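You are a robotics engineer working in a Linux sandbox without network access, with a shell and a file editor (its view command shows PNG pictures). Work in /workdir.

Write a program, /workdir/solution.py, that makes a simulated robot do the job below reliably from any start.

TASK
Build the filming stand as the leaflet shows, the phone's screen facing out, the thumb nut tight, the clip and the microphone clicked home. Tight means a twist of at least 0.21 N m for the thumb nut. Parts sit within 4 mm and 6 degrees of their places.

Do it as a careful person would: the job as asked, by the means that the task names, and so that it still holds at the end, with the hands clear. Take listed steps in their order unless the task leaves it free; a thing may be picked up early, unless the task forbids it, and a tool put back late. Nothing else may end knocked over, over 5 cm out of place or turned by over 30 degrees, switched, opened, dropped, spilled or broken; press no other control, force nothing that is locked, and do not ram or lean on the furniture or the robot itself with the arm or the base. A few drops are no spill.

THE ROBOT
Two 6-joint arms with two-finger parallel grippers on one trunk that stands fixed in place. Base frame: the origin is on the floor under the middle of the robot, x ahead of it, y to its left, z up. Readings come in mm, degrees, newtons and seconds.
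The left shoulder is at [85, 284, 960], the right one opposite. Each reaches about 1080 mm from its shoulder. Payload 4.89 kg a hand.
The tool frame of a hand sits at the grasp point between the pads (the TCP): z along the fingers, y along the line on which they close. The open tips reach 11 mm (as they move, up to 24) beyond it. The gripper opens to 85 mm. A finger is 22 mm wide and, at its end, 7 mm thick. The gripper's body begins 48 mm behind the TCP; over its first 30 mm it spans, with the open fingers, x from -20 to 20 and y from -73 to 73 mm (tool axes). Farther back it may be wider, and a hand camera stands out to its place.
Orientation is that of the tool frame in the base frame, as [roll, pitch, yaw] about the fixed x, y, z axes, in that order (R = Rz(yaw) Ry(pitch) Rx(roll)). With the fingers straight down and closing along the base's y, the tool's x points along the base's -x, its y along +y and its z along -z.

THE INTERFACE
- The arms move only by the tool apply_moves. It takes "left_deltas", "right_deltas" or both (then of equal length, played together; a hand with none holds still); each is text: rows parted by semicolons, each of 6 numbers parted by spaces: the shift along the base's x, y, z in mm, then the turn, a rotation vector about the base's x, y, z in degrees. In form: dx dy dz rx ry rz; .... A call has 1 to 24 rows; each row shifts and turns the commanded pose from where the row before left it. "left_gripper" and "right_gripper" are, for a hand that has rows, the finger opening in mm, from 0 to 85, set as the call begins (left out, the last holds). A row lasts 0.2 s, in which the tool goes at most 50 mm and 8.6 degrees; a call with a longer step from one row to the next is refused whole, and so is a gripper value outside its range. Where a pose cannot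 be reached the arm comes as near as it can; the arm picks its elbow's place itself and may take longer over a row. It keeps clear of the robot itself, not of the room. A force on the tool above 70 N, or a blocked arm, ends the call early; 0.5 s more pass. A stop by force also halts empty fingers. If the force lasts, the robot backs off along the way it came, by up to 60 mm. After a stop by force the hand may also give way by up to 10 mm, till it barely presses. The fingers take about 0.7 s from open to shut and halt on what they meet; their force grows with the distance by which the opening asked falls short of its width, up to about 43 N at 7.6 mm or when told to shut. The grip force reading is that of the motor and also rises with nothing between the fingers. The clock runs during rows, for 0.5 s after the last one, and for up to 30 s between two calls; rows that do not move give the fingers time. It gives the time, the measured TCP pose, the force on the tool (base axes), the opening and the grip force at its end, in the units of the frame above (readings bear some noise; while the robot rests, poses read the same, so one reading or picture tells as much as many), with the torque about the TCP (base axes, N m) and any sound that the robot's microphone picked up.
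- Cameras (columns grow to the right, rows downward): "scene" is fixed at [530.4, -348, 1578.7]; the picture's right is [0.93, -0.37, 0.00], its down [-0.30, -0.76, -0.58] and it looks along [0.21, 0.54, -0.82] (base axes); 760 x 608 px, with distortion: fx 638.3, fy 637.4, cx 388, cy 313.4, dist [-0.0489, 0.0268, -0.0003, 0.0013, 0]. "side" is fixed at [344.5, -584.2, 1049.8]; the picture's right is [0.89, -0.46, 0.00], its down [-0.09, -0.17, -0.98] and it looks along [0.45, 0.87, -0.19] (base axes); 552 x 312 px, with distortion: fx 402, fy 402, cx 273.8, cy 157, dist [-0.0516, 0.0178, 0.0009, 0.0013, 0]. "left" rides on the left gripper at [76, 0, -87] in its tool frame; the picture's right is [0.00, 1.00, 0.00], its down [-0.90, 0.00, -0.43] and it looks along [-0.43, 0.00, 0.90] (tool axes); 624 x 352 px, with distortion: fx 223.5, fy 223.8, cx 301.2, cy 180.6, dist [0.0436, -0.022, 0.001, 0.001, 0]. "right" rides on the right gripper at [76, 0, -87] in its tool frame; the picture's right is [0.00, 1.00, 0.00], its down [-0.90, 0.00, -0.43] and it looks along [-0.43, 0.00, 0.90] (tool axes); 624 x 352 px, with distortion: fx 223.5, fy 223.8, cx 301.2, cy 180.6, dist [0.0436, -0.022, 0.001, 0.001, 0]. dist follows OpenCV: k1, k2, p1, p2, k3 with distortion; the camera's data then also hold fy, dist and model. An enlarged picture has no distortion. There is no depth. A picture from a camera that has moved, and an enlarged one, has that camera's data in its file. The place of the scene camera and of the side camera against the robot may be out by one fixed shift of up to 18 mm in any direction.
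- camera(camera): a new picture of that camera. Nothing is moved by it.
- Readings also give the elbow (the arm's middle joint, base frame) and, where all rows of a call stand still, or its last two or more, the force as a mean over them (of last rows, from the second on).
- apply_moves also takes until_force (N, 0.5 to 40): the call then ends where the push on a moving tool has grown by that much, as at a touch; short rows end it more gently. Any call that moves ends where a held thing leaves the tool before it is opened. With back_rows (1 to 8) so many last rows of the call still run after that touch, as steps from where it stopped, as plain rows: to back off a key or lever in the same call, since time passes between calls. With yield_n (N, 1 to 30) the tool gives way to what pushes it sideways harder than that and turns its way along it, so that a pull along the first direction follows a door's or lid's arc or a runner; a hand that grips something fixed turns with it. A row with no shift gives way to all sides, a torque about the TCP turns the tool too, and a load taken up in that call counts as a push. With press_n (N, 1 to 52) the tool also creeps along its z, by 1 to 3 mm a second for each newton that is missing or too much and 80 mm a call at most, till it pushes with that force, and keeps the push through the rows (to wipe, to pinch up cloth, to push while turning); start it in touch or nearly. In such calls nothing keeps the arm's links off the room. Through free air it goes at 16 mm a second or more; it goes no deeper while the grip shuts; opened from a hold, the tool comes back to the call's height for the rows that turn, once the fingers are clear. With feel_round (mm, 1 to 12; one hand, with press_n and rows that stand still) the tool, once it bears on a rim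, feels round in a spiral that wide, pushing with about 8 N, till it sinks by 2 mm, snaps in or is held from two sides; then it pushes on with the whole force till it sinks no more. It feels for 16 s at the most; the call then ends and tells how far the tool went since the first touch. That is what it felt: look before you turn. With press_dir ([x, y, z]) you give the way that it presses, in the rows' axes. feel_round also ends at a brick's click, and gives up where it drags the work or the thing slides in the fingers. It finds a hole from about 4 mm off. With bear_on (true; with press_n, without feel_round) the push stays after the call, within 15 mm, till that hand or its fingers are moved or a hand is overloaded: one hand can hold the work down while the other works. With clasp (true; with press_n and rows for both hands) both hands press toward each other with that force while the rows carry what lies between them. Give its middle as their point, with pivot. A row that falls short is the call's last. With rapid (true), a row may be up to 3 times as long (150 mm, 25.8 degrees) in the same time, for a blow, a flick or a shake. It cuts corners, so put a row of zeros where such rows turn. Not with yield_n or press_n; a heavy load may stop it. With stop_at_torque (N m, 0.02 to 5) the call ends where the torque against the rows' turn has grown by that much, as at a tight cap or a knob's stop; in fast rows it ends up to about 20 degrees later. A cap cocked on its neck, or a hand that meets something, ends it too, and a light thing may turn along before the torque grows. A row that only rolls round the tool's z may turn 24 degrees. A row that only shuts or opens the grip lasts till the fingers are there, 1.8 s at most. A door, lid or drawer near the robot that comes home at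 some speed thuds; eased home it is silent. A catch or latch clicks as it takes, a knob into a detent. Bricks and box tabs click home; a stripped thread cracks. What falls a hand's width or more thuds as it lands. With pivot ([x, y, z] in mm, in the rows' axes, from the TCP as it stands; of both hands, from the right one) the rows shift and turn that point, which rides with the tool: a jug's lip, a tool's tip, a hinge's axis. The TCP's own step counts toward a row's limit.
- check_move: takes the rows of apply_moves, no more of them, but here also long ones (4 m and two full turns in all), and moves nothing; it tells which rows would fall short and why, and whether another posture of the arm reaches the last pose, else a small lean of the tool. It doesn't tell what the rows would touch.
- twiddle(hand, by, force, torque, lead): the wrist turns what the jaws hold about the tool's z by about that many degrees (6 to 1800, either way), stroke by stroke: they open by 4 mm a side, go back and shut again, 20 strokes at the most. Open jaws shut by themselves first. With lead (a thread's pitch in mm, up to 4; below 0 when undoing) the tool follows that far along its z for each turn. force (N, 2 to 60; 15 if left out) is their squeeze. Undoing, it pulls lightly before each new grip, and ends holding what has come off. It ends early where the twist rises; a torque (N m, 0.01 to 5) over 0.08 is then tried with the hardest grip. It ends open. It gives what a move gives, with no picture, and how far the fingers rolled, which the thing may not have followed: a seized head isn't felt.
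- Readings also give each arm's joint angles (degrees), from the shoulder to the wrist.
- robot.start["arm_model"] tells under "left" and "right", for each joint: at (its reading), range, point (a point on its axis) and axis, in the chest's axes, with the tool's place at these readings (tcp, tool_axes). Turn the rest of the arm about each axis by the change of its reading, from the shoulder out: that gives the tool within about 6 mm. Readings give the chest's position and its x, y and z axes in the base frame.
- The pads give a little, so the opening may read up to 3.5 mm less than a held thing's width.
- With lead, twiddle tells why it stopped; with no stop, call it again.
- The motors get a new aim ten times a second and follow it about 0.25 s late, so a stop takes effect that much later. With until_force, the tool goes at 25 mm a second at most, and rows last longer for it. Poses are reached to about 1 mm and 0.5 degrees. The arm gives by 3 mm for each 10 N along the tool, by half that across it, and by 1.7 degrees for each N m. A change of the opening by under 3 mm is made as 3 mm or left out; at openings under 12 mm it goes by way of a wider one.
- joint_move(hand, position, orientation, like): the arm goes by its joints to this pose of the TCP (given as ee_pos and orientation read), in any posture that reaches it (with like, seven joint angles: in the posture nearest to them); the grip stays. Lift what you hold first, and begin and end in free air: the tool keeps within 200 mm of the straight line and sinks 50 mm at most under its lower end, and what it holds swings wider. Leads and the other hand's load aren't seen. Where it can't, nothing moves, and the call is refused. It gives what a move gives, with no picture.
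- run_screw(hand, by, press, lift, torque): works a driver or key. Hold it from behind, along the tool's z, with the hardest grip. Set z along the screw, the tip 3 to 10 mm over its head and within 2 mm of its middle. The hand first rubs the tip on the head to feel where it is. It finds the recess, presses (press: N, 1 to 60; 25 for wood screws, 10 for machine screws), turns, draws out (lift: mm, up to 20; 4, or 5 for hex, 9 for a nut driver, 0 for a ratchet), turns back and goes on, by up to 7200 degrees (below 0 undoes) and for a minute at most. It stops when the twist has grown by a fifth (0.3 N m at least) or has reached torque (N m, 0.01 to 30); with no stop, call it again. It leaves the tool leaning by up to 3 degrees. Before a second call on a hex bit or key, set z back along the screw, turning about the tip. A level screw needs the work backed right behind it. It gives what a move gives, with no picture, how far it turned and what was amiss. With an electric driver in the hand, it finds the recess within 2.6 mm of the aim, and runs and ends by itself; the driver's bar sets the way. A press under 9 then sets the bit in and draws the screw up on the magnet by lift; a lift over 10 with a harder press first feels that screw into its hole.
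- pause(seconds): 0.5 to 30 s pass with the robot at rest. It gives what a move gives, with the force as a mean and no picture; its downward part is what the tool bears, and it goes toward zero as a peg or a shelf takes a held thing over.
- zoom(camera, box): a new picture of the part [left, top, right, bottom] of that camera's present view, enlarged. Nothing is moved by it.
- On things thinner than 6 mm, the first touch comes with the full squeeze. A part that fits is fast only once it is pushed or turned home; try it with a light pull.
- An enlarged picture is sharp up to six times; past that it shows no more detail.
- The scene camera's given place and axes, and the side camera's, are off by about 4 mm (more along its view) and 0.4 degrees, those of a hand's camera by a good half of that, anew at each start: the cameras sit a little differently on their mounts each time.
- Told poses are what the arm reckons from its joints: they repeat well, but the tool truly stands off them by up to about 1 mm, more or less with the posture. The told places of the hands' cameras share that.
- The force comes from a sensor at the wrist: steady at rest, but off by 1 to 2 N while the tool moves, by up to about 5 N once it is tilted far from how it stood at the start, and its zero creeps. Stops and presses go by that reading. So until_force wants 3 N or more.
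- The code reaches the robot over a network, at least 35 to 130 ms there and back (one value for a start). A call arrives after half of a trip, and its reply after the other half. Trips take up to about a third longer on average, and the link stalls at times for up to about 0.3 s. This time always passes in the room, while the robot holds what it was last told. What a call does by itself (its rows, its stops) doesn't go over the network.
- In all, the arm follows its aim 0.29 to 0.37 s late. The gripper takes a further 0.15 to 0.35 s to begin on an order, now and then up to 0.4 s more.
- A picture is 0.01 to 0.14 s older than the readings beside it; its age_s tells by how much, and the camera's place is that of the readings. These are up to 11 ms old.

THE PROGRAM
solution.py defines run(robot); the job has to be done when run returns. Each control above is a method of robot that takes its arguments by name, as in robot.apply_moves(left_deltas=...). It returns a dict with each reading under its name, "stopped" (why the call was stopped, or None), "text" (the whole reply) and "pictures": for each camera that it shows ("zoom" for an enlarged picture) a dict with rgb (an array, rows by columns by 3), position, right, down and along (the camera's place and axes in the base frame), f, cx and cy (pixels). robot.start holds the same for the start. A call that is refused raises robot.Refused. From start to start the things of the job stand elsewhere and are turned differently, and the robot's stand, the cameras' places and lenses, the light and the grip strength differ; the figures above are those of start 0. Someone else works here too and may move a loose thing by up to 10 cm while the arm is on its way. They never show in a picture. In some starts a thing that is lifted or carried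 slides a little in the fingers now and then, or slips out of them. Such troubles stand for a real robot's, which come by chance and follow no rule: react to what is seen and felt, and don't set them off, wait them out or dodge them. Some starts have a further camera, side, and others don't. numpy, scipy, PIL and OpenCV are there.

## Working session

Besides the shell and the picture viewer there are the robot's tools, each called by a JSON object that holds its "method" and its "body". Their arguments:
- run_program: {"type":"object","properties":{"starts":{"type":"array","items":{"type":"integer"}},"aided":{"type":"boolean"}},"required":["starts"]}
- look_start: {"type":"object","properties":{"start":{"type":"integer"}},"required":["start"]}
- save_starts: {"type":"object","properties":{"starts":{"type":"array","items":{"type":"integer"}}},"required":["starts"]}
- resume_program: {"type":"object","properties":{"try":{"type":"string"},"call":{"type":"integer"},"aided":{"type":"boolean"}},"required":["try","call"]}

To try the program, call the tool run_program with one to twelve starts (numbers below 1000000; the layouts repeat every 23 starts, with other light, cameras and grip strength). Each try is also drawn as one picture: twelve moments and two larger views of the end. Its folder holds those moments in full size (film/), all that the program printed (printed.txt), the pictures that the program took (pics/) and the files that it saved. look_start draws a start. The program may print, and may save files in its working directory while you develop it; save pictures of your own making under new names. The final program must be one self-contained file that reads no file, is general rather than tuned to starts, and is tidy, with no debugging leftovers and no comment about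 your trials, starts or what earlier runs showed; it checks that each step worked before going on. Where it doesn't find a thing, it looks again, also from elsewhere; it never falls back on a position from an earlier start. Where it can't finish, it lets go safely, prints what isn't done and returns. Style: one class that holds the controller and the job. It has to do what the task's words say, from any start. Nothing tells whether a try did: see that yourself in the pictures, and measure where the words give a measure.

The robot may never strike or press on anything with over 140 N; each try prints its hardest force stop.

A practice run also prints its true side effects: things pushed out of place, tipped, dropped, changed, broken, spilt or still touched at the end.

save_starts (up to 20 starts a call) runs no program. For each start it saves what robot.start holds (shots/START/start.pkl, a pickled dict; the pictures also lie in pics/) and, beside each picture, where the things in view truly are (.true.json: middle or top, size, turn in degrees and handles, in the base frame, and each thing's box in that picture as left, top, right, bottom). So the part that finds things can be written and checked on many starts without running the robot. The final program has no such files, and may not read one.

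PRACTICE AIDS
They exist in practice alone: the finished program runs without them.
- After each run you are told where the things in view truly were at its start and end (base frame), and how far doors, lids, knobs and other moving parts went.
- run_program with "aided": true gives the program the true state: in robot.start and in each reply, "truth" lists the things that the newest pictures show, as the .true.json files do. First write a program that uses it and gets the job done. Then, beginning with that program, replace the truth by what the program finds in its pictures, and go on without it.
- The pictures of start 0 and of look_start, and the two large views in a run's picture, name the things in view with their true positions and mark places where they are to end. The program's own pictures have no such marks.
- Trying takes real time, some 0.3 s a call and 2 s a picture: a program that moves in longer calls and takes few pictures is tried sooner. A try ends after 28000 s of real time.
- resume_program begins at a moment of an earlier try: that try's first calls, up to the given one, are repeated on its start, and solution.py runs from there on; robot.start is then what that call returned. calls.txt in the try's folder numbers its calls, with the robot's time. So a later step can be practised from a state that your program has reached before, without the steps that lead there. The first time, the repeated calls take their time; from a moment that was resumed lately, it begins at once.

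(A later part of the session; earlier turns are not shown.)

```bash
cd /workdir; cat src/z_job.py | sed -n 420,950p
```

```text
        self.things[name] = pose if top >= 0 else flipped(name, pose, 'y')
        if abs(top) > 0.2:
            self.unoriented.discard(name)

    # ---- planning

    def layout_before(self, name, things):
        """The other things as they will stand when a part's turn comes, and that part's place."""
        things = dict(things)
        for part, (parent, seat, _) in SEATS.items():
            if part == name:
                return self.obstacles(without(things, name)), things[parent] @ seat
            if part not in self.mounted:
                things[part] = things[parent] @ seat

    def spots_for(self, name, things, upright):
        """Where a part can be put down among some things."""
        spots = free_spots(name, self.table, things, upright)
        if name in SLOTS:
            spots += list(slot_poses(name, self.things['rest'], (0, -20, 20), [SLOTS[name]], [0], not upright))
        return spots

    def next_move(self, name, site=None):
        """The move of a part to its seat, or else to a spot from which its seat is easier to reach.

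        With a site, the part has to make room for the base there.
        """
        later, seat = self.layout_before(name, self.things if site is None else self.things | {'base': site})
        now, here = self.obstacles(without(self.things, name)), self.things[name]
        taking, seating = pick_options(name, here, later), seat_options(name, seat, later)
        direct = taking.cost + seating.cost + self.setbacks[name] + (0 if site is None else np.inf)
        if direct.min() > seating.cost.min() + DETOUR:
            spots = [here] + self.spots_for(name, now + later, lean(here) < 10)
            options = [pick_options(name, here, now)] + [grip_options(name, spot, LIFT) for spot in spots[1:]]
            awkward, unchecked = (lean(np.array(spots)) > 10) + 2.0 * (name in SLOTS), np.arange(len(spots)) > 0
            for _ in range(60):
                costs = np.array([option.cost for option in options]) + (awkward + 0.3 * unchecked)[:, None, None]
                costs[0] += self.setbacks[name]
                route = cheapest_route(costs, np.r_[direct.min() + awkward[0], (costs[1:] + seating.cost).min((1, 2))])
                if not route:
                    break
                states = [state for state, _, _ in route if unchecked[state]]
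                if not states:
                    state, hand, index = route[0]
                    return plan_move(name, hand, index, options[0], options[state], spots[state])
                for state in states:
                    options[state], unchecked[state] = grip_options(name, spots[state], LIFT, now + later), False
        if np.isfinite(direct.min()):
            return plan_move(name, *np.unravel_index(direct.argmin(), direct.shape), taking, seating)
        return None

    def site_cost(self, things, takings, thorough=True):
        """How hard the whole job is in a layout."""
        total = 0.0
        for name, taking in takings.items():
            later, seat = self.layout_before(name, things)
            seating = seat_options(name, seat, later if thorough else None).cost
            if name in SLOTS and thorough:
                taking = pick_options(name, things[name], later).cost
            detour = np.inf if name in SLOTS else seating.min() + DETOUR
            total += min((taking + seating).min(), detour, 30) ** 2
        return total ** 0.5

    def base_move(self, site, things):
        """The move of the base to a site among some things, and its cost."""
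        room = self.obstacles(without(things, 'base'))
        taking, leaving = (grip_options('base', pose, LIFT, room, 35) for pose in (self.things['base'], site))
        costs = taking.cost + leaving.cost + self.setbacks['base']
        return plan_move('base', *np.unravel_index(costs.argmin(), costs.shape), taking, leaving, site), costs.min()

    def choose_site(self):
        """Where the base has all seats within reach, and the parts in its way there; None if it stands well."""
        takings = {name: pick_options(name, self.things[name], self.obstacles(without(self.things, name))).cost
                   for name in SEATS}
        best, least, checks = None, self.site_cost(self.things, takings), 0
        if least < 11:
            return None
        loose = {name: self.things[name] for name in SEATS if name not in SLOTS}
        fixed = self.obstacles(without(self.things, 'base', *loose))
        for site, effort, blocking in base_sites(self.things['base'], self.table, fixed, loose)[:600]:
            if effort + 6 > least or (checks > 12 and least < 25):
                break
            things = without(self.things, *blocking) | {'base': site}
            if seat_options('nut', self.layout_before('nut', things)[1]).cost.min() > 2:
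                continue
            if effort + 1 + self.site_cost(things, takings, False) < least:
                cost, checks = effort + self.base_move(site, things)[1] + self.site_cost(things, takings), checks + 1
                if cost < least:
                    best, least = (site, blocking), cost
        return best

    # ---- handling

    def make_way(self, move):
        """Puts the other arm clear of a move, and where it can watch the seat."""
        name, other = move.name, OTHER[move.hand]
        target = self.layout_before(name, self.things)[1] if move.spot is None else move.spot
        rise = SEATS[name][2] + 8 if move.spot is None else LIFT
        start, end = self.things[name] @ move.take, target @ move.leave
        postures = joints_for(move.hand, np.array([
            shift(z=rise) @ end, end, shift(z=rise + 50) @ end, end @ shift(z=-move.back),
            start, start @ shift(z=-move.back), shift(z=170) @ start]))
        postures = postures[~np.isnan(postures[:, 0])]
        if move.spot is None or slotted(name, target):
            own = (tool_pose(move.hand, postures[0]) @ HAND_CAMERA)[:3, 3]
            eyes = [*both_sides([own], target[:3, 3]), self.camera('scene')[:3, 3]]
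            if self.go_and_watch(other, joint_points(name, shift(z=rise) @ target, target),
                                 (220, 300, 400, 520), (10, 25, 40), eyes, postures):
                return
        if arm_gap(other, self.joints(other), self.tool_balls(other), self.surroundings(other, postures)[-1:]) < 20:
            self.park(other, postures)

    def locate(self, hand, name):
        """Measures a loose part from close by; finds it and its neighbours anew if they have been moved."""
        pose, mounts = self.things[name], CALIBRATED | {hand: (1e-3,) * 6}
        views, middle = self.close_views(place(pose, PART_BALLS[name][:, :3])), level_frame(name, pose)
        part = likeliest(name, pose, middle @ PUSHES @ inverse(middle) @ pose, play(name, pose), views, middle, mounts)
        fit([part], mounts, reach=3)
        self.things[name] = part.pose
        moved = self.displaced(hand, name) | (set() if part.support > SUPPORTED else {name})
        for other in sorted(moved, key=SEARCH_ORDER.index):
            self.look_for(other, self.things[other][:3, 3])
        return not moved

    def pick_up(self, move):
        """Grips a part and lifts it; tells whether the hand has it."""
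        name, hand = move.name, move.hand
        hover = move.take @ shift(z=-move.back)
        self.grip(hand, move.opening)
        if not self.reach(hand, self.things[name] @ hover):
            return False
        if not self.locate(hand, name):
            move.outdated = True
            return False
        self.just_seen.clear()
        goal = self.things[name] @ move.take
        self.line(hand, self.things[name] @ hover)
        if not self.line(hand, goal, pace=5, until_force=8):
            self.settle(hand, goal)
            off = to_twist(inverse(goal) @ self.tool(hand)) * [1, 0, 1, 0, 1, 0]
            self.grip(hand, SOFT_GRIPS.get(name, 0))
            self.held = SimpleNamespace(name=name, hand=hand, width=move.width, grip=move.leave @ from_twist(off),
                                        origin=goal @ inverse(move.leave), views=[])
            self.slipped = self.clicked = False
            if self.holding():
                del self.things[name]
                self.line(hand, shift(z=LIFT) @ self.tool(hand), pace=8)
                return True
        self.let_go(move)
        return False

    def holding(self):
        """Whether the hand has its part the way it took it."""
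        if self.held is None or self.slipped:
            return False
        width = SOFT_GRIPS.get(self.held.name, self.held.width)
        return abs(self.width(self.held.hand) - width) < min(4, 0.7 * width)

    def regain(self):
        """After a slip, measures anew what the fingers still have; tells whether they have the part."""
        if self.held is None or self.holding():
            return self.holding()
        self.call('pause', seconds=1.0)
        name, self.held.width = self.held.name, self.width(self.held.hand)
        self.slipped = self.held.width < EMPTY
        if not self.slipped and not self.gauge(self.known()[name]):
            self.slipped = name in SOFT_GRIPS
        return self.holding()

    def let_go(self, move):
        """Opens the fingers and draws the hand back."""
        self.held = None
        self.grip(move.hand, opening_for(move.width))
        self.line(move.hand, self.tool(move.hand) @ shift(z=-move.back))

    def host_guess(self, host, seat, views, mounts):
        """A guess at the pose of a thing on which a part has its seat."""
        seat = shift(*seat[:3, 3])
        poses = seat @ PUSHES @ inverse(seat) @ self.things[host]
        return likeliest(host, self.things[host], poses, ON_STAND, views, seat, mounts)

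    def gauge(self, target, host=None):
        """Measures the held part in the fingers, and also what it goes on; tells whether both showed."""
        if not self.holding():
            return False
        name, hand = self.held.name, self.held.hand
        tool, pose, mounts = self.tool(hand), self.known()[name], CALIBRATED | {hand: OWN_CAMERA}
        views = self.close_views(joint_points(name, pose, target))
        part = likeliest(name, pose, tool @ SLIDES @ inverse(self.held.grip), IN_HAND, views, tool, mounts,
                         gripped_shape(name, self.held.grip[:3, 1]))
        hosts = [self.host_guess(host, target, views + self.held.views, mounts)] if host else []
        fit([part, *hosts], mounts, reach=3)
        if refuted(part):
            return False
        self.held.grip = inverse(part.pose) @ tool
        for found in hosts:
            if refuted(found):
                self.held.views = []
                self.look_for('rest' if host == 'rest' else 'base', target[:3, 3])
                return False
            self.held.views = self.held.views or [view for view in views if view.source == hand]
            self.move_along(host, found.pose @ inverse(self.things[host]))
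        return True

    def move_along(self, name, motion):
        """Corrects the pose of a part of the stand and of all that sits on it."""
        self.things[name] = rigid(motion @ self.things[name])
        for part in self.mounted:
            if SEATS[part][0] == name:
                self.move_along(part, motion)

    def can_leave(self, pose):
        """Whether the hand, as it now holds the part, can bring it down to a pose and open there."""
        hand, width = self.held.hand, self.held.width
        joints = joints_for(hand, key_poses(pose @ self.held.grip, 30, 20))
        return np.isfinite(joints).all() and all(
            arm_gap(hand, postures, hand_balls(opening), self.obstacles(self.things)).min() > -1.5
            for postures, opening in ((joints[::2], width), (joints[1::2], opening_for(width))))

    def height_over(self, target):
        return (inverse(target) @ self.known()[self.held.name])[2, 3]

    def lower(self, target, end, force, entry=0.0):
        """Lowers the held part toward a place till it bears on something; slowly where a touch is due."""
        heights = [self.height_over(target)]
        while heights[-1] > end:
            near = heights[-1] < end + 9 or abs(heights[-1] - entry) < 5
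            heights.append(max(end, heights[-1] - (1.5 if near else 4)))
        self.follow(self.held.hand, list(target @ shift(z=heights[1:]) @ self.held.grip), until_force=force)
        return self.height_over(target)

    def feel_round(self, hand):
        """Lets the held part, which bears on a rim, find its way in."""
        self.rows(hand, np.zeros((6, 6)), press_n=9, press_dir=[0, 0, -1], feel_round=4)

    def put_down(self, move, spot):
        """Stands the held part on a spot; tells whether it did."""
        hand, rest = move.hand, self.things['rest']
        if not self.reach(hand, shift(z=LIFT) @ spot @ self.held.grip):
            return False
        if not (self.gauge(spot, 'rest' if slotted(move.name, spot) else None) and self.can_leave(spot)):
            return False
        spot = self.things['rest'] @ inverse(rest) @ spot
        self.line(hand, shift(z=25) @ spot @ self.held.grip)
        self.settle(hand, shift(z=25) @ spot @ self.held.grip)
        self.free = self.force(hand)
        if not self.line(hand, shift(z=6) @ spot @ self.held.grip, pace=4, until_force=8):
            self.line(hand, shift(z=-6) @ spot @ self.held.grip, pace=1.5, until_force=8)
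        elif slotted(move.name, spot) and self.holding():
            self.feel_round(hand)
        if not self.holding() or (self.known()[move.name] - spot)[2, 3] > 6:
            return False
        self.ease(hand)
        self.things[move.name] = spot
        self.let_go(move)
        return True

    def put_back(self, move):
        """Puts the held part where it came from or on a free spot, or else lowers it till it bears on something."""
        hand, origin = move.hand, self.held.origin
        spots = self.spots_for(move.name, self.obstacles(self.things), lean(origin) < 10)
        spots.sort(key=lambda spot: np.linalg.norm(pose_step(origin, spot) * [1, 1, 1, 3, 3, 3]))
        for spot in islice(filter(self.can_leave, spots if slotted(move.name, origin) else [origin, *spots]), 2):
            self.line(hand, shift(z=30) @ self.tool(hand))
            if self.put_down(move, spot) or not self.regain():
                return
        self.reach(hand, shift(z=2 * LIFT) @ origin @ self.held.grip)
        self.line(hand, shift(z=TABLE_HEIGHT + 25 - self.tool(hand)[2, 3]) @ self.tool(hand), pace=4, until_force=8)
        self.let_go(move)

    def give_up(self, move):
        """Frees the hand of a part whose move has failed; tells whether that may have been left in its seat."""
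        name = move.name
        move.outdated = not self.holding()
        kept = self.regain()
        off = (inverse(self.seat_of(name)) @ self.known()[name])[:3, 3] if move.spot is None else np.full(3, np.inf)
        over_seat = np.hypot(*off[:2]) < 8
        if kept and not (over_seat and off[2] < SEATS[name][2] - ENGAGED):
            self.put_back(move)
            over_seat = False
        if self.held:
            self.let_go(move)
        return over_seat

    def seat_of(self, name):
        return self.things[SEATS[name][0]] @ SEATS[name][1]

    def come_over(self, move):
        """Brings the held part over its seat by way of a pose from which the seat shows."""
        name, hand, depth = move.name, move.hand, SEATS[move.name][2]
        things, ways = self.obstacles(self.things), []
        for share, aside, rise in product((1, 0.4, 0), (50, 25, 0), (40, 30, 20)):
            above = shift(0, share * BYPASS.get(name, 0), depth + rise)
            tool = self.seat_of(name) @ above @ self.held.grip
            way = shift(*(unit(tool[:3, 0] * [1, 1, 0])[:, None] * np.linspace(-aside, 0, 4))) @ tool
            joints = joints_for(hand, way)
            if np.isfinite(joints).all():
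                gap = arm_gap(hand, joints, self.tool_balls(hand), things).min()
                cost = max(strain(joints).max(), 3) + max(10 - gap, 0) - 4 * share - aside / 20 - rise / 20
                ways.append((cost, way[0], above))
        if not ways:
            return False
        _, start, above = min(ways, key=lambda way: way[0])
        if not (self.reach(hand, start) and self.gauge(self.seat_of(name), SEATS[name][0])):
            return False
        if not self.can_leave(self.seat_of(name) @ shift(z=max(LET_GO[name], depth - ENGAGED))):
            return False
        return not self.line(hand, self.seat_of(name) @ above @ self.held.grip)

    def insert(self, move):
        """Lines the held part up with its seat and lowers it in; tells whether it went in."""
        name, hand = move.name, move.hand
        parent, _, depth = SEATS[name]
        home, end = LET_GO[name] + SLACK.get(name, 2.5), LET_GO[name] - (name != 'filter') * 4
        for attempt in range(3):
            self.line(hand, self.seat_of(name) @ shift(z=depth + 9) @ self.held.grip, pace=5, until_force=8)
            if not self.gauge(self.seat_of(name), parent):
                return False
            entry = self.seat_of(name) @ shift(z=depth + 3) @ self.held.grip
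            self.line(hand, entry, pace=4)
            self.settle(hand, entry)
            self.free = self.force(hand)
            height = self.lower(self.seat_of(name), end, 7, depth)
            if attempt and height > max(home, depth - 4) and self.holding():
                self.feel_round(hand)
                height = self.height_over(self.seat_of(name))
            for force in (12, 20, 30):
                if home < height < depth - 4 and self.holding():
                    self.ease(hand)
                    self.move_along(parent, shift(*(self.known()[name] - self.seat_of(name))[:2, 3]))
                    height = self.lower(self.seat_of(name), end, force)
            if height <= home or (attempt and height < depth - ENGAGED) or not self.holding():
                return self.holding()
        return False

    def press(self, hand, lowest, most):
        """Pushes straight down, harder and harder, till a click is heard, the force is spent or the tool is low."""
        for _ in range(30):
            if self.clicked or (self.force(hand) - self.free)[2] > most or self.tool(hand)[2, 3] < lowest:
                break
            if self.nudge(hand, (0, 0, -1.6)):
                break
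        self.ease(hand)

    def press_down(self, move):
        """Presses a part home with the shut fingers."""
        name, hand = move.name, move.hand
        touch = pressing_pose(name, self.seat_of(name), move.leave)
        self.grip(hand, 0)
        if self.reach(hand, shift(z=SEATS[name][2] + 10) @ touch):
            self.free = self.force(hand)
            self.line(hand, shift(z=-3) @ touch, pace=3, until_force=8)
            self.press(hand, touch[2, 3] - 5, MOST_PUSH if name in SNAP_FITS else 25)
            self.line(hand, shift(z=SEATS[name][2] + 10) @ touch)

    def tighten(self, hand):
        """Screws the nut between the fingers down; tells whether the torque was reached."""
        for _ in range(6):
            self.call('twiddle', hand=hand, by=1800, force=15, torque=NUT_TORQUE, lead=1.25)
            if 'rose to the torque' in self.reading['text']:
                return True
        return False

    def tighten_again(self, move):
        """Takes hold of the nut on its thread and screws it down."""
        tool = self.things['nut'] @ move.leave
        self.grip(move.hand, opening_for(move.width))
        if self.reach(move.hand, tool @ shift(z=-move.back)) and not self.line(move.hand, tool, pace=5, until_force=8):
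            self.tight = self.tighten(move.hand)
        self.let_go(move)

    def put_on(self, move):
        """Sets the held part into its seat, drives it home and lets go."""
        name, hand = move.name, move.hand
        if not self.come_over(move) or not self.insert(move):
            return False
        if name in SNAP_FITS:
            self.press(hand, (self.seat_of(name) @ self.held.grip)[2, 3] - 5, MOST_PUSH)
        self.ease(hand)
        if name == 'nut':
            self.tight = self.tighten(hand)
        self.let_go(move)
        return True

    def offset(self, name):
        """Measures by what shifts and turns a part is off its seat; None if it isn't there.

        Only a good result is believed at first sight.
        """
        seat, views, off = self.seat_of(name), [], None
        self.things[name] = seat
        points = joint_points(name, seat, seat @ shift(z=-15), 200)
        poses = seat @ shift(z=np.arange(0, SEATS[name][2] + 4, 2))
        for look in range(4):
            sources = self.watch_anew(points, views, (220, 300, 400), (15, 30, 45)) if look else AS_TOLD
            views += self.close_views(points, sources)
            part = likeliest(name, seat, poses, IN_SEAT, views, seat, CALIBRATED)
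            host = self.host_guess(SEATS[name][0], seat, views, CALIBRATED)
            fit([part, host], CALIBRATED, reach=3)
            if part.support > SUPPORTED + 0.07 and part.seen > 50:
                off = to_twist(inverse(host.pose @ SEATS[name][1]) @ part.pose)
                if look > 1 or (np.abs(off) < SEATED).all():
                    break
        if off is None:
            del self.things[name]
        return off

    def secure(self, move):
        """Checks a part that has been left in its seat and drives it home if need be; tells whether it sits."""
        name = move.name
        for remedies_left in (2, 1, 0):
            off = self.offset(name)
            if off is None:
                return False
            fast = self.tight if name == 'nut' else self.clicked or name not in SNAP_FITS
            if (fast and off[2] < SEATED[2]) or not remedies_left or (np.abs(off) > 2 * SEATED)[[0, 1, 3, 4, 5]].any():
                break
            self.tighten_again(move) if name == 'nut' else self.press_down(move)
        if (np.abs(off) > 2 * SEATED).any():
            self.things[name] = self.seat_of(name) @ from_twist(off)
            return False
        if not fast or off[2] > SEATED[2]:
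            print(f'The {name} is in its seat, but it is not sure to be fully home.')
        self.mounted.append(name)
        return True

    def carry(self, move):
        """Carries out a move; tells whether the part has arrived."""
        name, hand = move.name, move.hand
        self.make_way(move)
        if self.pick_up(move):
            try:
                arrived = self.put_on(move) if move.spot is None else self.put_down(move, move.spot)
            finally:
                if self.held:
                    arrived = self.give_up(move)
            last_seen = self.tool(hand)[:3, 3]
            if arrived and (move.spot is not None or self.secure(move)):
                return True
            if name not in self.things:
                self.look_for(name, last_seen)
        if not move.outdated:
            self.setbacks[name][HANDS.index(hand), move.index] += 2
        return False

    def make_room(self, name):
        """Moves a loose neighbour that keeps the hands from a part; tells whether there was one."""
        here = self.things[name]
        for other, pose in without(self.things, name, *self.mounted, *SLOTS).items():
            if other in SEATS and np.linalg.norm(pose[:3, 3] - here[:3, 3]) < 200:
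                options = pick_options(name, here, self.obstacles(without(self.things, name, other)))
                move = np.isfinite(options.cost.min()) and self.next_move(other, self.things['base'])
                if move:
                    self.carry(move)
                    return True
        return False

    def shove(self, name):
        """Pushes a part that can't be gripped where it is over the table, with the fingertips."""
        pose, things = self.things[name], self.obstacles(without(self.things, name))
        plans = (plan_shove(name, pose, way, things) for way in shove_ways(name, pose, self.table, things))
        for hand, (over, start, end) in islice(filter(None, plans), 3):
            self.grip(hand, SHOVE_OPENING)
            if self.reach(hand, over):
                if not self.line(hand, start, pace=5, until_force=8):
                    self.line(hand, end, pace=5, until_force=15)
                moved = shift(*self.tool(hand)[:2, 3] - start[:2, 3]) @ pose
                self.line(hand, shift(*0.1 * (start - end)[:2, 3]) @ self.tool(hand))
                self.line(hand, self.tool(hand) @ shift(z=-60))
                self.look_for(name, moved[:3, 3])
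                return
        raise RuntimeError(f'the {name} is out of reach')

    # ---- the steps

    def bring(self, name, early=False):
        """Mounts a part; if early, only moves it where the growing stand would be in the way."""
        for _ in range(12):
            if name in self.unoriented:
                self.orient(name, True)
            move = self.next_move(name)
            if early and (move is None or move.spot is None):
                return
            if move is None:
                if not self.make_room(name):
                    self.shove(name)
            elif self.carry(move) and move.spot is None:
                return
        raise RuntimeError(f'the {name} would not go on')

    def move_base(self, site, blocking):
        for name in (*blocking, 'base'):
            for _ in range(4):
                move = self.base_move(site, self.things)[0] if name == 'base' else self.next_move(name, site)
                if move and self.carry(move):
                    break
            else:
                raise RuntimeError(f'the {name} could not be moved')

    def build(self):
        views = self.survey()
        for name, score in self.take_stock(views).items():
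            if score < LIKELY:
                self.look_for(name, self.things[name][:3, 3] if name in self.things else None)
        self.clutter = find_clutter(views, self.table)
        if (inverse(self.things['rest']) @ self.things['phone'])[1, 3] * SLOTS['phone'] < 0:
            self.things['rest'] = self.things['rest'] @ turn('z', 180)
        self.unoriented.clear()
        self.orient('phone', False)
        choice = self.choose_site()
        if choice:
            self.move_base(*choice)
        for name in SEATS:
            if name == 'bar':
                for part in list(SEATS)[3:]:
                    if part not in SLOTS:
                        self.bring(part, early=True)
            self.bring(name)

    def run(self):
        try:
            self.build()
        except (RuntimeError, self.robot.Refused) as trouble:
            print(f'Stopped: {trouble}. Not mounted:', ', '.join(name for name in SEATS if name not in self.mounted))
        for hand in HANDS:
            self.park(hand)


def run(robot):
    StandBuilder(robot).run()
```

```bash
cd /workdir; cat src/h_grip.py; cat src/c_parts.py
```

```text
# ---------------------------------------------------------------- choosing grips

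# The leaflet's steps: what each part goes on, its place there and how deep the two engage.
SEATS = {
    'bank': ('base', shift(0, -36, 16), 17.5), 'pole': ('base', shift(0, 30, 16), 55),
    'bar': ('pole', shift(0, -24.6, 119.9), 24), 'nut': ('bar', shift(0, 24.6, 11.9), 13),
    'cradle': ('bar', shift(0, -23.4, 11.9), 16), 'phone': ('cradle', shift(0, 0, 23.4), 24),
    'clip': ('cradle', shift(0, 4, 94.5), 14), 'light': ('bar', shift(114, 25.2, 11.9), 16),
    'battery': ('light', shift(0, 14.1, 21.1), 23), 'filter': ('light', shift(0, -20.1, 21.1), 52),
    'mic': ('bar', shift(-114, 24.6, 11.9), 22), 'foam': ('mic', shift(0, 0, 54), 30)}
# How far over its place a part leaves the fingers: the nut rests on its thread, the filter slides home.
LET_GO = dict.fromkeys(SEATS, 0.0) | {'nut': 7.4, 'filter': 7.0}
# Where parts are gripped: point, closing axis, width, how far the fingertips go past the point, cost.
GRIP_SITES = {
    'base': [((0, 30, 52), 'y', 14.7, 14, 0)],
    'bank': [((0, 0, 44), 'y', 21.7, 12, 0), ((22, 0, 44), 'y', 21.7, 12, 0.3), ((-22, 0, 44), 'y', 21.7, 12, 0.3),
             ((0, 0, 30), 'z', 60, 9, 1), ((28, 0, 30), 'z', 60, 7, 1.5), ((-28, 0, 30), 'z', 60, 7, 1.5)],
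    'pole': [((0, 0, 100), 'y', 24, 10, 0), ((0, 0, 100), 'x', 31.9, 10, 0.1),
             ((0, 0, 30), 'y', 31.7, 10, 0.5), ((0, 0, 30), 'x', 39.7, 10, 0.5)],
    'bar': [((0, -5, 6), 'x', 32, 4.5, 0), ((32, 24.6, 6), 'y', 29.7, 4.5, 0.5), ((-32, 24.6, 6), 'y', 29.7, 4.5, 0.5),
            ((60, 24.6, 6), 'z', 11.9, 9, 2), ((-60, 24.6, 6), 'z', 11.9, 9, 2)],
    'nut': [((0, 0, 11), 'y', 31.7, 6, 0), ((0, 0, 8.5), 'z', 17, 6, 1)],
    'cradle': [((0, 9.5, 80), 'y', 7.7, 10, 0), ((0, 9.5, 70), 'x', 31.5, 3, 0.6), ((0, 0, 9), 'x', 40, 6, 1.5),
               ((42, 0, 20), 'y', 16.8, 6, 1.5), ((-42, 0, 20), 'y', 16.8, 6, 1.5)],
    'phone': [((31, 0, 54), 'y', 7.4, 12, 0), ((-31, 0, 54), 'y', 7.4, 12, 0), ((0, 0, 35.3), 'z', 70.7, 3.2, 1)],
    'clip': [((0, 3, 8), 'x', 27.8, 5.5, 0), ((0, 0, 7), 'y', 26.9, 5, 0.3), ((0, 5.5, 7.8), 'z', 15.6, 5, 1)],
    'light': [((0, -8.55, 60), 'y', 18.4, 10, 0), ((0, -0.7, 9), 'x', 50, 6, 1), ((0, -7, 58), 'x', 71.7, 0, 1),
              ((0, -0.7, 8), 'y', 44, 6, 1.5)],
    'battery': [((0, 3, 44), 'x', 38, 11, 0), ((0, 0, 40), 'x', 38, 8, 0.2), ((0, 0, 40), 'y', 19.6, 10, 0.2),
                ((0, 0, 16), 'x', 38, 8, 1), ((0, 0, 27.8), 'z', 55.7, 7, 1)],
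    'filter': [((0, 0, 55), 'y', 2.7, 8, 0), ((0, 0, 42), 'x', 64.2, 1.3, 1)],
    'mic': [((0, 0, 42), 'y', 18, 9, 0), ((0, 0, 25), 'y', 18, 9, 1)],
    'foam': [((0, 0, 20), 'y', 36, 8, 0)]}
JAW_AXES = {'x': turn('z', 90), 'y': np.eye(4), 'z': turn('x', 90)}
# Openings with which soft parts are held.
SOFT_GRIPS = {'foam': 32.0}
MOST_LEAN = 92.0
LIFT = 45.0
SHOVE_OPENING = 14.0


def gripped_shape(name, closing):
    """The model of a part between fingers that close along a direction of it."""
    corners = SHAPES[name].corners
    return model(corners - 0.08 * np.outer(corners @ closing, closing)) if name in SOFT_GRIPS else SHAPES[name]


def opening_for(width, skew=0.0):
    return min(width + 16 + 0.7 * abs(skew), 85.0)


def grips_for(name):
    """All tool poses, in a part's frame, in which the open hand fits round it."""
    shape, rows = SHAPES[name], []
    for point, axis, width, depth, cost in GRIP_SITES[name]:
        balls = hand_balls(opening_for(width))
        for angle, flip in product(range(-180, 180, 15), (0, 180)):
            slant = np.radians(abs((angle + 45) % 90 - 45))
            past = (depth - 11 * np.sin(slant)) / np.cos(slant)
            pose = (shift(*point) @ JAW_AXES[axis] @ turn('y', angle) @ DOWN @ turn('z', flip)
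                    @ shift(z=past - tip_reach(width)))
            corners = place(inverse(pose), shape.corners)
            back = np.clip(tip_reach(width) - corners[:, 2].min(), 20, 55) + 25
            approach = pose @ shift(z=-np.linspace(0, back, 8))
            if clearance(place(approach, balls[:, :3]), balls[:, 3], [(shape, np.eye(4))]).min() > 1.5:
                rows.append((pose, width, back, cost + 0.5 * np.sin(slant), np.vstack([balls, hand_balls(width)])))
    return SimpleNamespace(**dict(zip(('pose', 'width', 'back', 'cost', 'balls'), map(np.array, zip(*rows)))))


def twins(name):
    """The turns about its own axis that leave a part as it is."""
    return turn('z', np.arange(0, 360, PERIODS[name] or 15))


def part_balls(name):
    """Balls along the edges of a part."""
    points = SHAPES[name].point
    return np.c_[points[spread_out(points, 40)], np.full(40, 3.0)]


GRIPS = {name: grips_for(name) for name in GRIP_SITES}
PART_BALLS = {name: part_balls(name) for name in GRIP_SITES}


def key_poses(tools, back, rise):
    """The grip's pose twice, then poses on the way back and on the way up; even ones are gripping."""
    return np.stack([tools, tools, shift(z=rise / 2) @ tools, tools @ shift(z=-back / 2),
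                     shift(z=rise) @ tools, tools @ shift(z=-back)], -3)


def standing(things):
    """Those things that reach up from the table, as against the table and what is below it."""
    return [(shape, pose) for shape, pose in things if place(pose, shape.middle)[2] > TABLE_HEIGHT]


def grip_options(name, pose, rise, things=None, most_lean=MOST_LEAN, skews=(0,), seating=False):
    """Per hand and grip, the best way to handle a part at a pose: cost, tool pose in the part's frame, skew.

    A skewed hand leans sideways and tips the part into line as it closes.
    Without things, only the arm's range and the table top are regarded.
    """
    grips, count = GRIPS[name], len(twins(name))
    square = np.tile(twins(name)[:, None] @ grips.pose, (len(skews), 1, 1, 1))
    skews = np.repeat(skews, count)
    local = square @ (shift(z=12) @ turn('x', skews) @ shift(z=-12))[:, None]
    tools = pose @ local
    leaning, sloping = 180 - lean(tools), np.abs(square[..., :3, 1] @ pose[2, :3])
    way, index = np.nonzero((leaning < most_lean) & (sloping < 0.3))
    tools, balls = tools[way, index], grips.balls[index]
    lowest = ((balls[..., :3] * tools[:, None, 2, :3]).sum(-1) - balls[..., 3]).min(1) + tools[:, 2, 3]
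    way, index, tools = (array[lowest > TABLE_HEIGHT - 0.3] for array in (way, index, tools))
    basic = grips.cost[index] + 0.6 * (leaning[way, index] / 45) ** 2 + 3 * sloping[way, index] + (skews[way] / 12) ** 2
    poses = key_poses(tools, grips.back[index], rise)
    costs = np.full((2, *local.shape[:2]), np.inf)
    for h, hand in enumerate(HANDS):
        joints = joints_for(hand, poses if things else poses[:, 3:])
        total = basic + (strain(joints) + seating * stretch(joints)).max(1)
        for width, skew in product(np.unique(grips.width), np.unique(skews)) if things else ():
            some = np.isfinite(total) & (grips.width[index] == width) & (skews[way] == skew)
            shut, wide = hand_balls(width), hand_balls(opening_for(width, skew))
            gaps = np.minimum(arm_gap(hand, joints[some, ::2], shut, standing(things)),
                              arm_gap(hand, joints[some, 1::2], wide, standing(things))).min(1)
            clear = (gaps > 1) & (arm_gap(hand, joints[some, 1], wide, [*things, (SHAPES[name], pose)]) > 0.5)
            total[some] += np.where(clear, 2 * np.exp((1 - gaps) / 3), np.inf)
        costs[h, way, index] = total
    best = costs.argmin(1)
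    return SimpleNamespace(cost=costs.min(1), grip=local[best, np.arange(len(grips.pose))], skew=skews[best])


def pick_options(name, pose, things):
    """The ways to pick a part up; skewed ones are regarded only where square ones are hard."""
    options = grip_options(name, pose, LIFT, things)
    if options.cost.min() > 2.5 and name not in SLOTS:
        return grip_options(name, pose, LIFT, things, skews=(0, -10, 10, -20, 20, -30, 30))
    return options


def seat_options(name, seat, things=None):
    """The ways to mount a part; the nut has to be turned from straight above."""
    return grip_options(name, seat @ shift(z=LET_GO[name]), SEATS[name][2] + 20 - LET_GO[name], things,
                        5 if name == 'nut' else MOST_LEAN, seating=True)


def plan_move(name, hand, index, taking, leaving, spot=None):
    """A move of a part, by one hand and grip, to a spot on the table or else to its seat."""
    width = GRIPS[name].width[index]
    return SimpleNamespace(
        name=name, hand=HANDS[hand], index=index, width=width, opening=opening_for(width, taking.skew[hand, index]),
        back=GRIPS[name].back[index], take=taking.grip[hand, index], leave=leaving.grip[hand, index], spot=spot,
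        outdated=False)


def pressing_pose(name, pose, grip):
    """The pose of the shut hand, turned as for a grip, whose fingertips rest on top of a part."""
    middle, boxes = np.array(GRIP_SITES[name][0][0][:2]), SHAPES[name].boxes
    top = (boxes[:, 2] + boxes[:, 5])[(np.abs(boxes[:, :2] - middle) < boxes[:, 3:5] + 5).all(1)].max()
    rotation, balls = (pose @ grip)[:3, :3], hand_balls(0)
    tips = balls[balls[:, 2] > 15]
    undersides = tips[:, :3] @ rotation.T - tips[:, 3:] * [0, 0, 1]
    lowest = undersides[undersides[:, 2] < undersides[:, 2].min() + 1].mean(0)
    return frame(rotation, place(pose, np.r_[middle, top]) - lowest)


def room_at(poses, points, table, things):
    """Per pose, how far some points of a part are from the table's edges and from what stands on it."""
    points = place(poses, points)
    to_edge = SHAPES['table'].half[:2] - np.abs(place(inverse(table), points.reshape(-1, 3))[:, :2])
    return np.minimum(to_edge.reshape(len(poses), -1).min(1), clearance(points, 0.0, standing(things), 40.0))


def free_spots(name, table, things, upright, count=120):
    """Poses in which a part can be put down on the table with room round it."""
    chance, spots = np.random.default_rng(0), []
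    for resting in RESTING[name]:
        if lean(resting) < 10 or not upright:
            middle = place(resting, SHAPES[name].middle) * [1, 1, 0]
            x, y, yaw = chance.uniform((-600, -320, 0), (400, 100, 360), (15 * count, 3)).T
            poses = table @ shift(x, y) @ turn('z', yaw) @ shift(*-middle) @ resting
            spots += list(poses[room_at(poses, PART_BALLS[name][:, :3], table, things) > 30][:count])
    return spots


def shove_ways(name, pose, table, things):
    """Shifts that take a part over the table to where it has more room or is nearer to an arm; best first."""
    around, length = np.array(list(product(range(0, 360, 15), (50, 90, 140)))).T
    ways = turn('z', around)[:, :3, 0] * length[:, None]
    tracks = shift(*(np.linspace(0, 1, 8)[:, None, None] * ways).T) @ pose
    room = room_at(tracks.reshape(-1, 4, 4), PART_BALLS[name][:, :3], table, things).reshape(len(ways), -1)
    ends = place(tracks[:, -1], SHAPES[name].middle[None])
    far = np.linalg.norm((ends - [place(SIDE[hand], ARM_FOOT) for hand in HANDS])[..., :2], axis=-1).min(1)
    costs = (far - 750).clip(0) / 50 - room[:, -1] / 10 - room.mean(1) / 20 + length / 100
    return [ways[i] for i in np.argsort(costs) if room[i].min() > min(room[i, 0], 8) - 1]


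def plan_shove(name, pose, way, things):
    """The hand, and its poses over the start, at the start and at the end, that push a part by a shift; or None."""
    shape, balls, plans = SHAPES[name], hand_balls(SHOVE_OPENING), []
    heights, middle = place(pose, shape.corners)[:, 2], place(pose, shape.middle)
    slants = [(0, 0), *product((15, 30, 45, 60), (0, -40, 40))]
    for hand, (leaning, aside), roll in product(HANDS, slants, range(0, 360, 90)):
        axis = place(turn('z', aside), unit(np.cross(middle - place(SIDE[hand], ARM_FOOT), (0, 0, 1))))
        tool = from_twist(np.r_[0, 0, 0, leaning * axis]) @ turn('z', np.degrees(np.arctan2(*way[1::-1])) + roll) @ DOWN
        tips = place(tool, balls[:, :3])
        lowest = (tips[:, 2] - balls[:, 3]).min()
        origin = np.r_[middle[:2] - place(tool, (0, 0, 20))[:2], heights.min() + min(4, np.ptp(heights) / 6) - lowest]
        if np.isnan(joints_for(hand, shift(*origin) @ tool)[0]):
            continue
        backs = origin - np.arange(0, 200, 3)[:, None] * unit(way)
        touching = np.flatnonzero(clearance(backs[:, None] + tips, balls[:, 3], [(shape, pose)]) < 6)
        if len(touching):
            start = shift(*backs[touching[-1]]) @ tool
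            poses = [start @ shift(z=-60), start, shift(*way) @ start]
            joints = joints_for(hand, np.array([*poses, start @ shift(z=-30), shift(*way / 2) @ start]))
            if np.isfinite(joints).all() and arm_gap(hand, joints, balls, standing(things)).min() > 2:
                plans.append((strain(joints).max() + leaning / 25 + (roll % 180) / 90, hand, poses))
    return min(plans, key=lambda plan: plan[0])[1:] if plans else None


def base_sites(base, table, fixed, loose):
    """Poses for the base near the one it has: the effort of each move, and the loose parts in its way."""
    steps = np.r_[-200:-49:20, -40:41:10, 60:201:20]
    x, y, yaw = np.array(list(product(steps, steps, (0, -12, 12, -25, 25, -50, 50, -90, 90, 180))), float).T
    sites = shift(x, y) @ base @ turn('z', yaw)
    efforts = np.hypot(x, y) / 60 + np.abs(yaw) / 50 + 2 * ((np.hypot(x, y) > 45) | (np.abs(yaw) > 25))
    plate = grid(np.linspace(-72, 72, 9), np.linspace(-55, 55, 7), 8).reshape(-1, 3)
    free = room_at(sites, plate, table, fixed) > 17
    sites, efforts, names = sites[free], efforts[free], np.array(list(loose))
    blocked = np.array([room_at(sites, plate, table, [(SHAPES[name], loose[name])]) < 17 for name in names]).T
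    efforts += 2.5 * blocked.sum(1)
    return [(sites[i], efforts[i], names[blocked[i]].tolist()) for i in np.argsort(efforts)]


def joint_points(name, pose, target, height=60):
    """Points on the lower end of a part, both where it is and where it is going."""
    points = PART_BALLS[name][:, :3]
    return place(np.array([pose, target]), points[points[:, 2] < height]).reshape(-1, 3)


def cheapest_route(costs, goals):
    """The moves (state reached, hand, grip) that lead from state 0 to the best end.

    costs: per state, hand and grip; goals: per state, the cost of ending there.
    """
    flat, values, moves = costs.reshape(len(costs), -1), [goals], []
    for _ in range(3):
        arriving = flat + values[-1][:, None]
        leaving = flat + arriving.min(0) + 2.5
        moves.append((leaving.argmin(1), arriving.argmin(0)))
        values.append(np.minimum(leaving.min(1), goals))
    route, state = [], 0
    for (grip, target), value in zip(moves[::-1], values[::-1]):
        if value[state] < goals[state]:
            route.append((target[grip[state]], *np.unravel_index(grip[state], costs.shape[1:])))
            state = route[-1][0]
    return route

# ---------------------------------------------------------------- the parts
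# Each part stands on z = 0 the way it is mounted, its length along x and its front toward -y.

def wall(x, y, z, bevel=None):
    """Box between pairs of limits; bevel = (axis, end, width, height) cuts a lead-in at its top."""
    corners = np.array(list(product(x, y, z)), float)
    if bevel is None:
        return corners
    axis, end, width, height = bevel
    limits = (x, y)[axis]
    cut = (corners[:, axis] == limits[end]) & (corners[:, 2] == z[1])
    lower, inner = corners[cut] - [0, 0, height], corners[cut].copy()
    inner[:, axis] += width * np.sign(limits[1 - end] - limits[end])
    return np.vstack([corners[~cut], lower, inner])


def both_ends(*pieces):
    return [piece * [side, 1, 1] for piece in pieces for side in (1, -1)]


SHAPES = {
    'base': model(
        block(160, 125, 2.1, 16, radius=18),
        (block(99.3, 29.4, 16, 33.5, y=-36, radius=3), block(94.1, 24.1, 16, 33.5, y=-36)),
        block(21.7, 14.7, 16, 70.9, y=30, chamfer=1.3), spacing=3),
    'bank': model(pillow(91.85, 21.7, 0, 60, 4)),
    'pole': model(
        block(39.7, 31.7, 0, 57, radius=4.4), block(31.9, 24, 57, 119.9, radius=3),
        block(23.7, 11.8, 119.9, 131.4, chamfer=1.35), lathe((7.85, 131.4), (7.85, 141.4), (6, 144))),
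    'bar': model(
        (block(265.6, 29.7, 0, 11.9, y=24.6, radius=9), block(24.8, 12.3, 0, 11.9, y=24.6)),
        np.vstack([block(32, 21, 0, 11.9, y=-28.8, radius=8), block(32, 2, 0, 11.9, y=8.75)]),
        block(20, 8.7, 11.9, 28, y=-23.4, chamfer=1.0),
        block(19.5, 10, 11.9, 28, x=114, y=24.6, chamfer=1.0),
        lathe((6, 11.9), (6, 31), (3.5, 34), x=-114) + [0, 24.6, 0], spacing=2.5),
    'nut': model((lathe((31.7, 5.3), (31.7, 17)), lathe((9.3, 5.3), (9.3, 17))),
                 lathe((26, 0), (26, 5.3)), spacing=1.5),
    'cradle': model(
        block(40, 28, 0, 17.5, radius=4), block(156, 16.8, 17.5, 23.4), block(31.5, 7.7, 17.5, 94.5, y=9.5),
        block(17.8, 7, 94.5, 108.2, y=9.5, chamfer=1),
        *both_ends(wall((74.3, 78), (-8.4, 8.4), (23.4, 47.5), (0, 0, 2, 3)),
                   wall((64.7, 74.3), (-8.4, -4.65), (23.4, 47.5), (1, 1, 2, 3)),
                   wall((64.7, 74.3), (4.65, 8.4), (23.4, 47.5), (1, 0, 2, 3)))),
    'phone': model(pillow(147, 7.4, 0, 70.7, 3)),
    'clip': model(
        (block(27.8, 15.9, 0, 15.6, y=5.5, radius=3), block(18.9, 8.4, 0, 15.6, y=5.5)),
        pillow(27.8, 11.6, 0, 11.6, 1.8, y=-7.65), spacing=1.5),
    'light': model(
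        block(50, 44, 0, 18, y=-0.7, radius=4), block(76, 55, 18, 21.1),
        np.vstack([block(71.7, 18.4, 21.1, 67.6, y=-8.55), block(66, 12.6, 67.6, 73.3, y=-8.55)]),
        (block(46.2, 27, 21.1, 43.6, y=14.1), block(39.1, 21.1, 21.1, 43.6, y=14.1)),
        *both_ends(wall((32.75, 38), (-27.5, -17.75), (21.1, 57.7), (0, 0, 3.3, 6)),
                   wall((26.85, 32.75), (-27.5, -22.4), (21.1, 57.7), (1, 1, 3.3, 6)))),
    'battery': model(pillow(38, 19.6, 0, 55.7, 3)),
    'filter': model(pillow(64.2, 2.7, 0, 61.85, 0.7)),
    'mic': model(lathe((27.7, 0), (27.7, 11.7)), lathe((18, 11.7), (18, 57.7)),
                 lathe((17.1, 57.7), (17.1, 79.9), (12.2, 83.7))),
    'foam': model(lathe((36, 0), (36, 29), (35.2, 33.5), (33, 38), (29.2, 41.8), (24, 44.7), (17, 46.3), (8, 47))),
    'rest': model(
        wall((-60, 60), (-35, 35), (0, 6)), wall((-60, 60), (-35, -25), (6, 22)),
        wall((-60, 60), (-15, 17), (6, 22)), wall((-60, 60), (22, 35), (6, 22)), spacing=3),
    'leaflet': model(wall((-210, 210), (0, 2), (0, 299)), spacing=8),
    'table': model(wall((-670, 670), (-355, 355), (-1, 0)), spacing=10),
}
```

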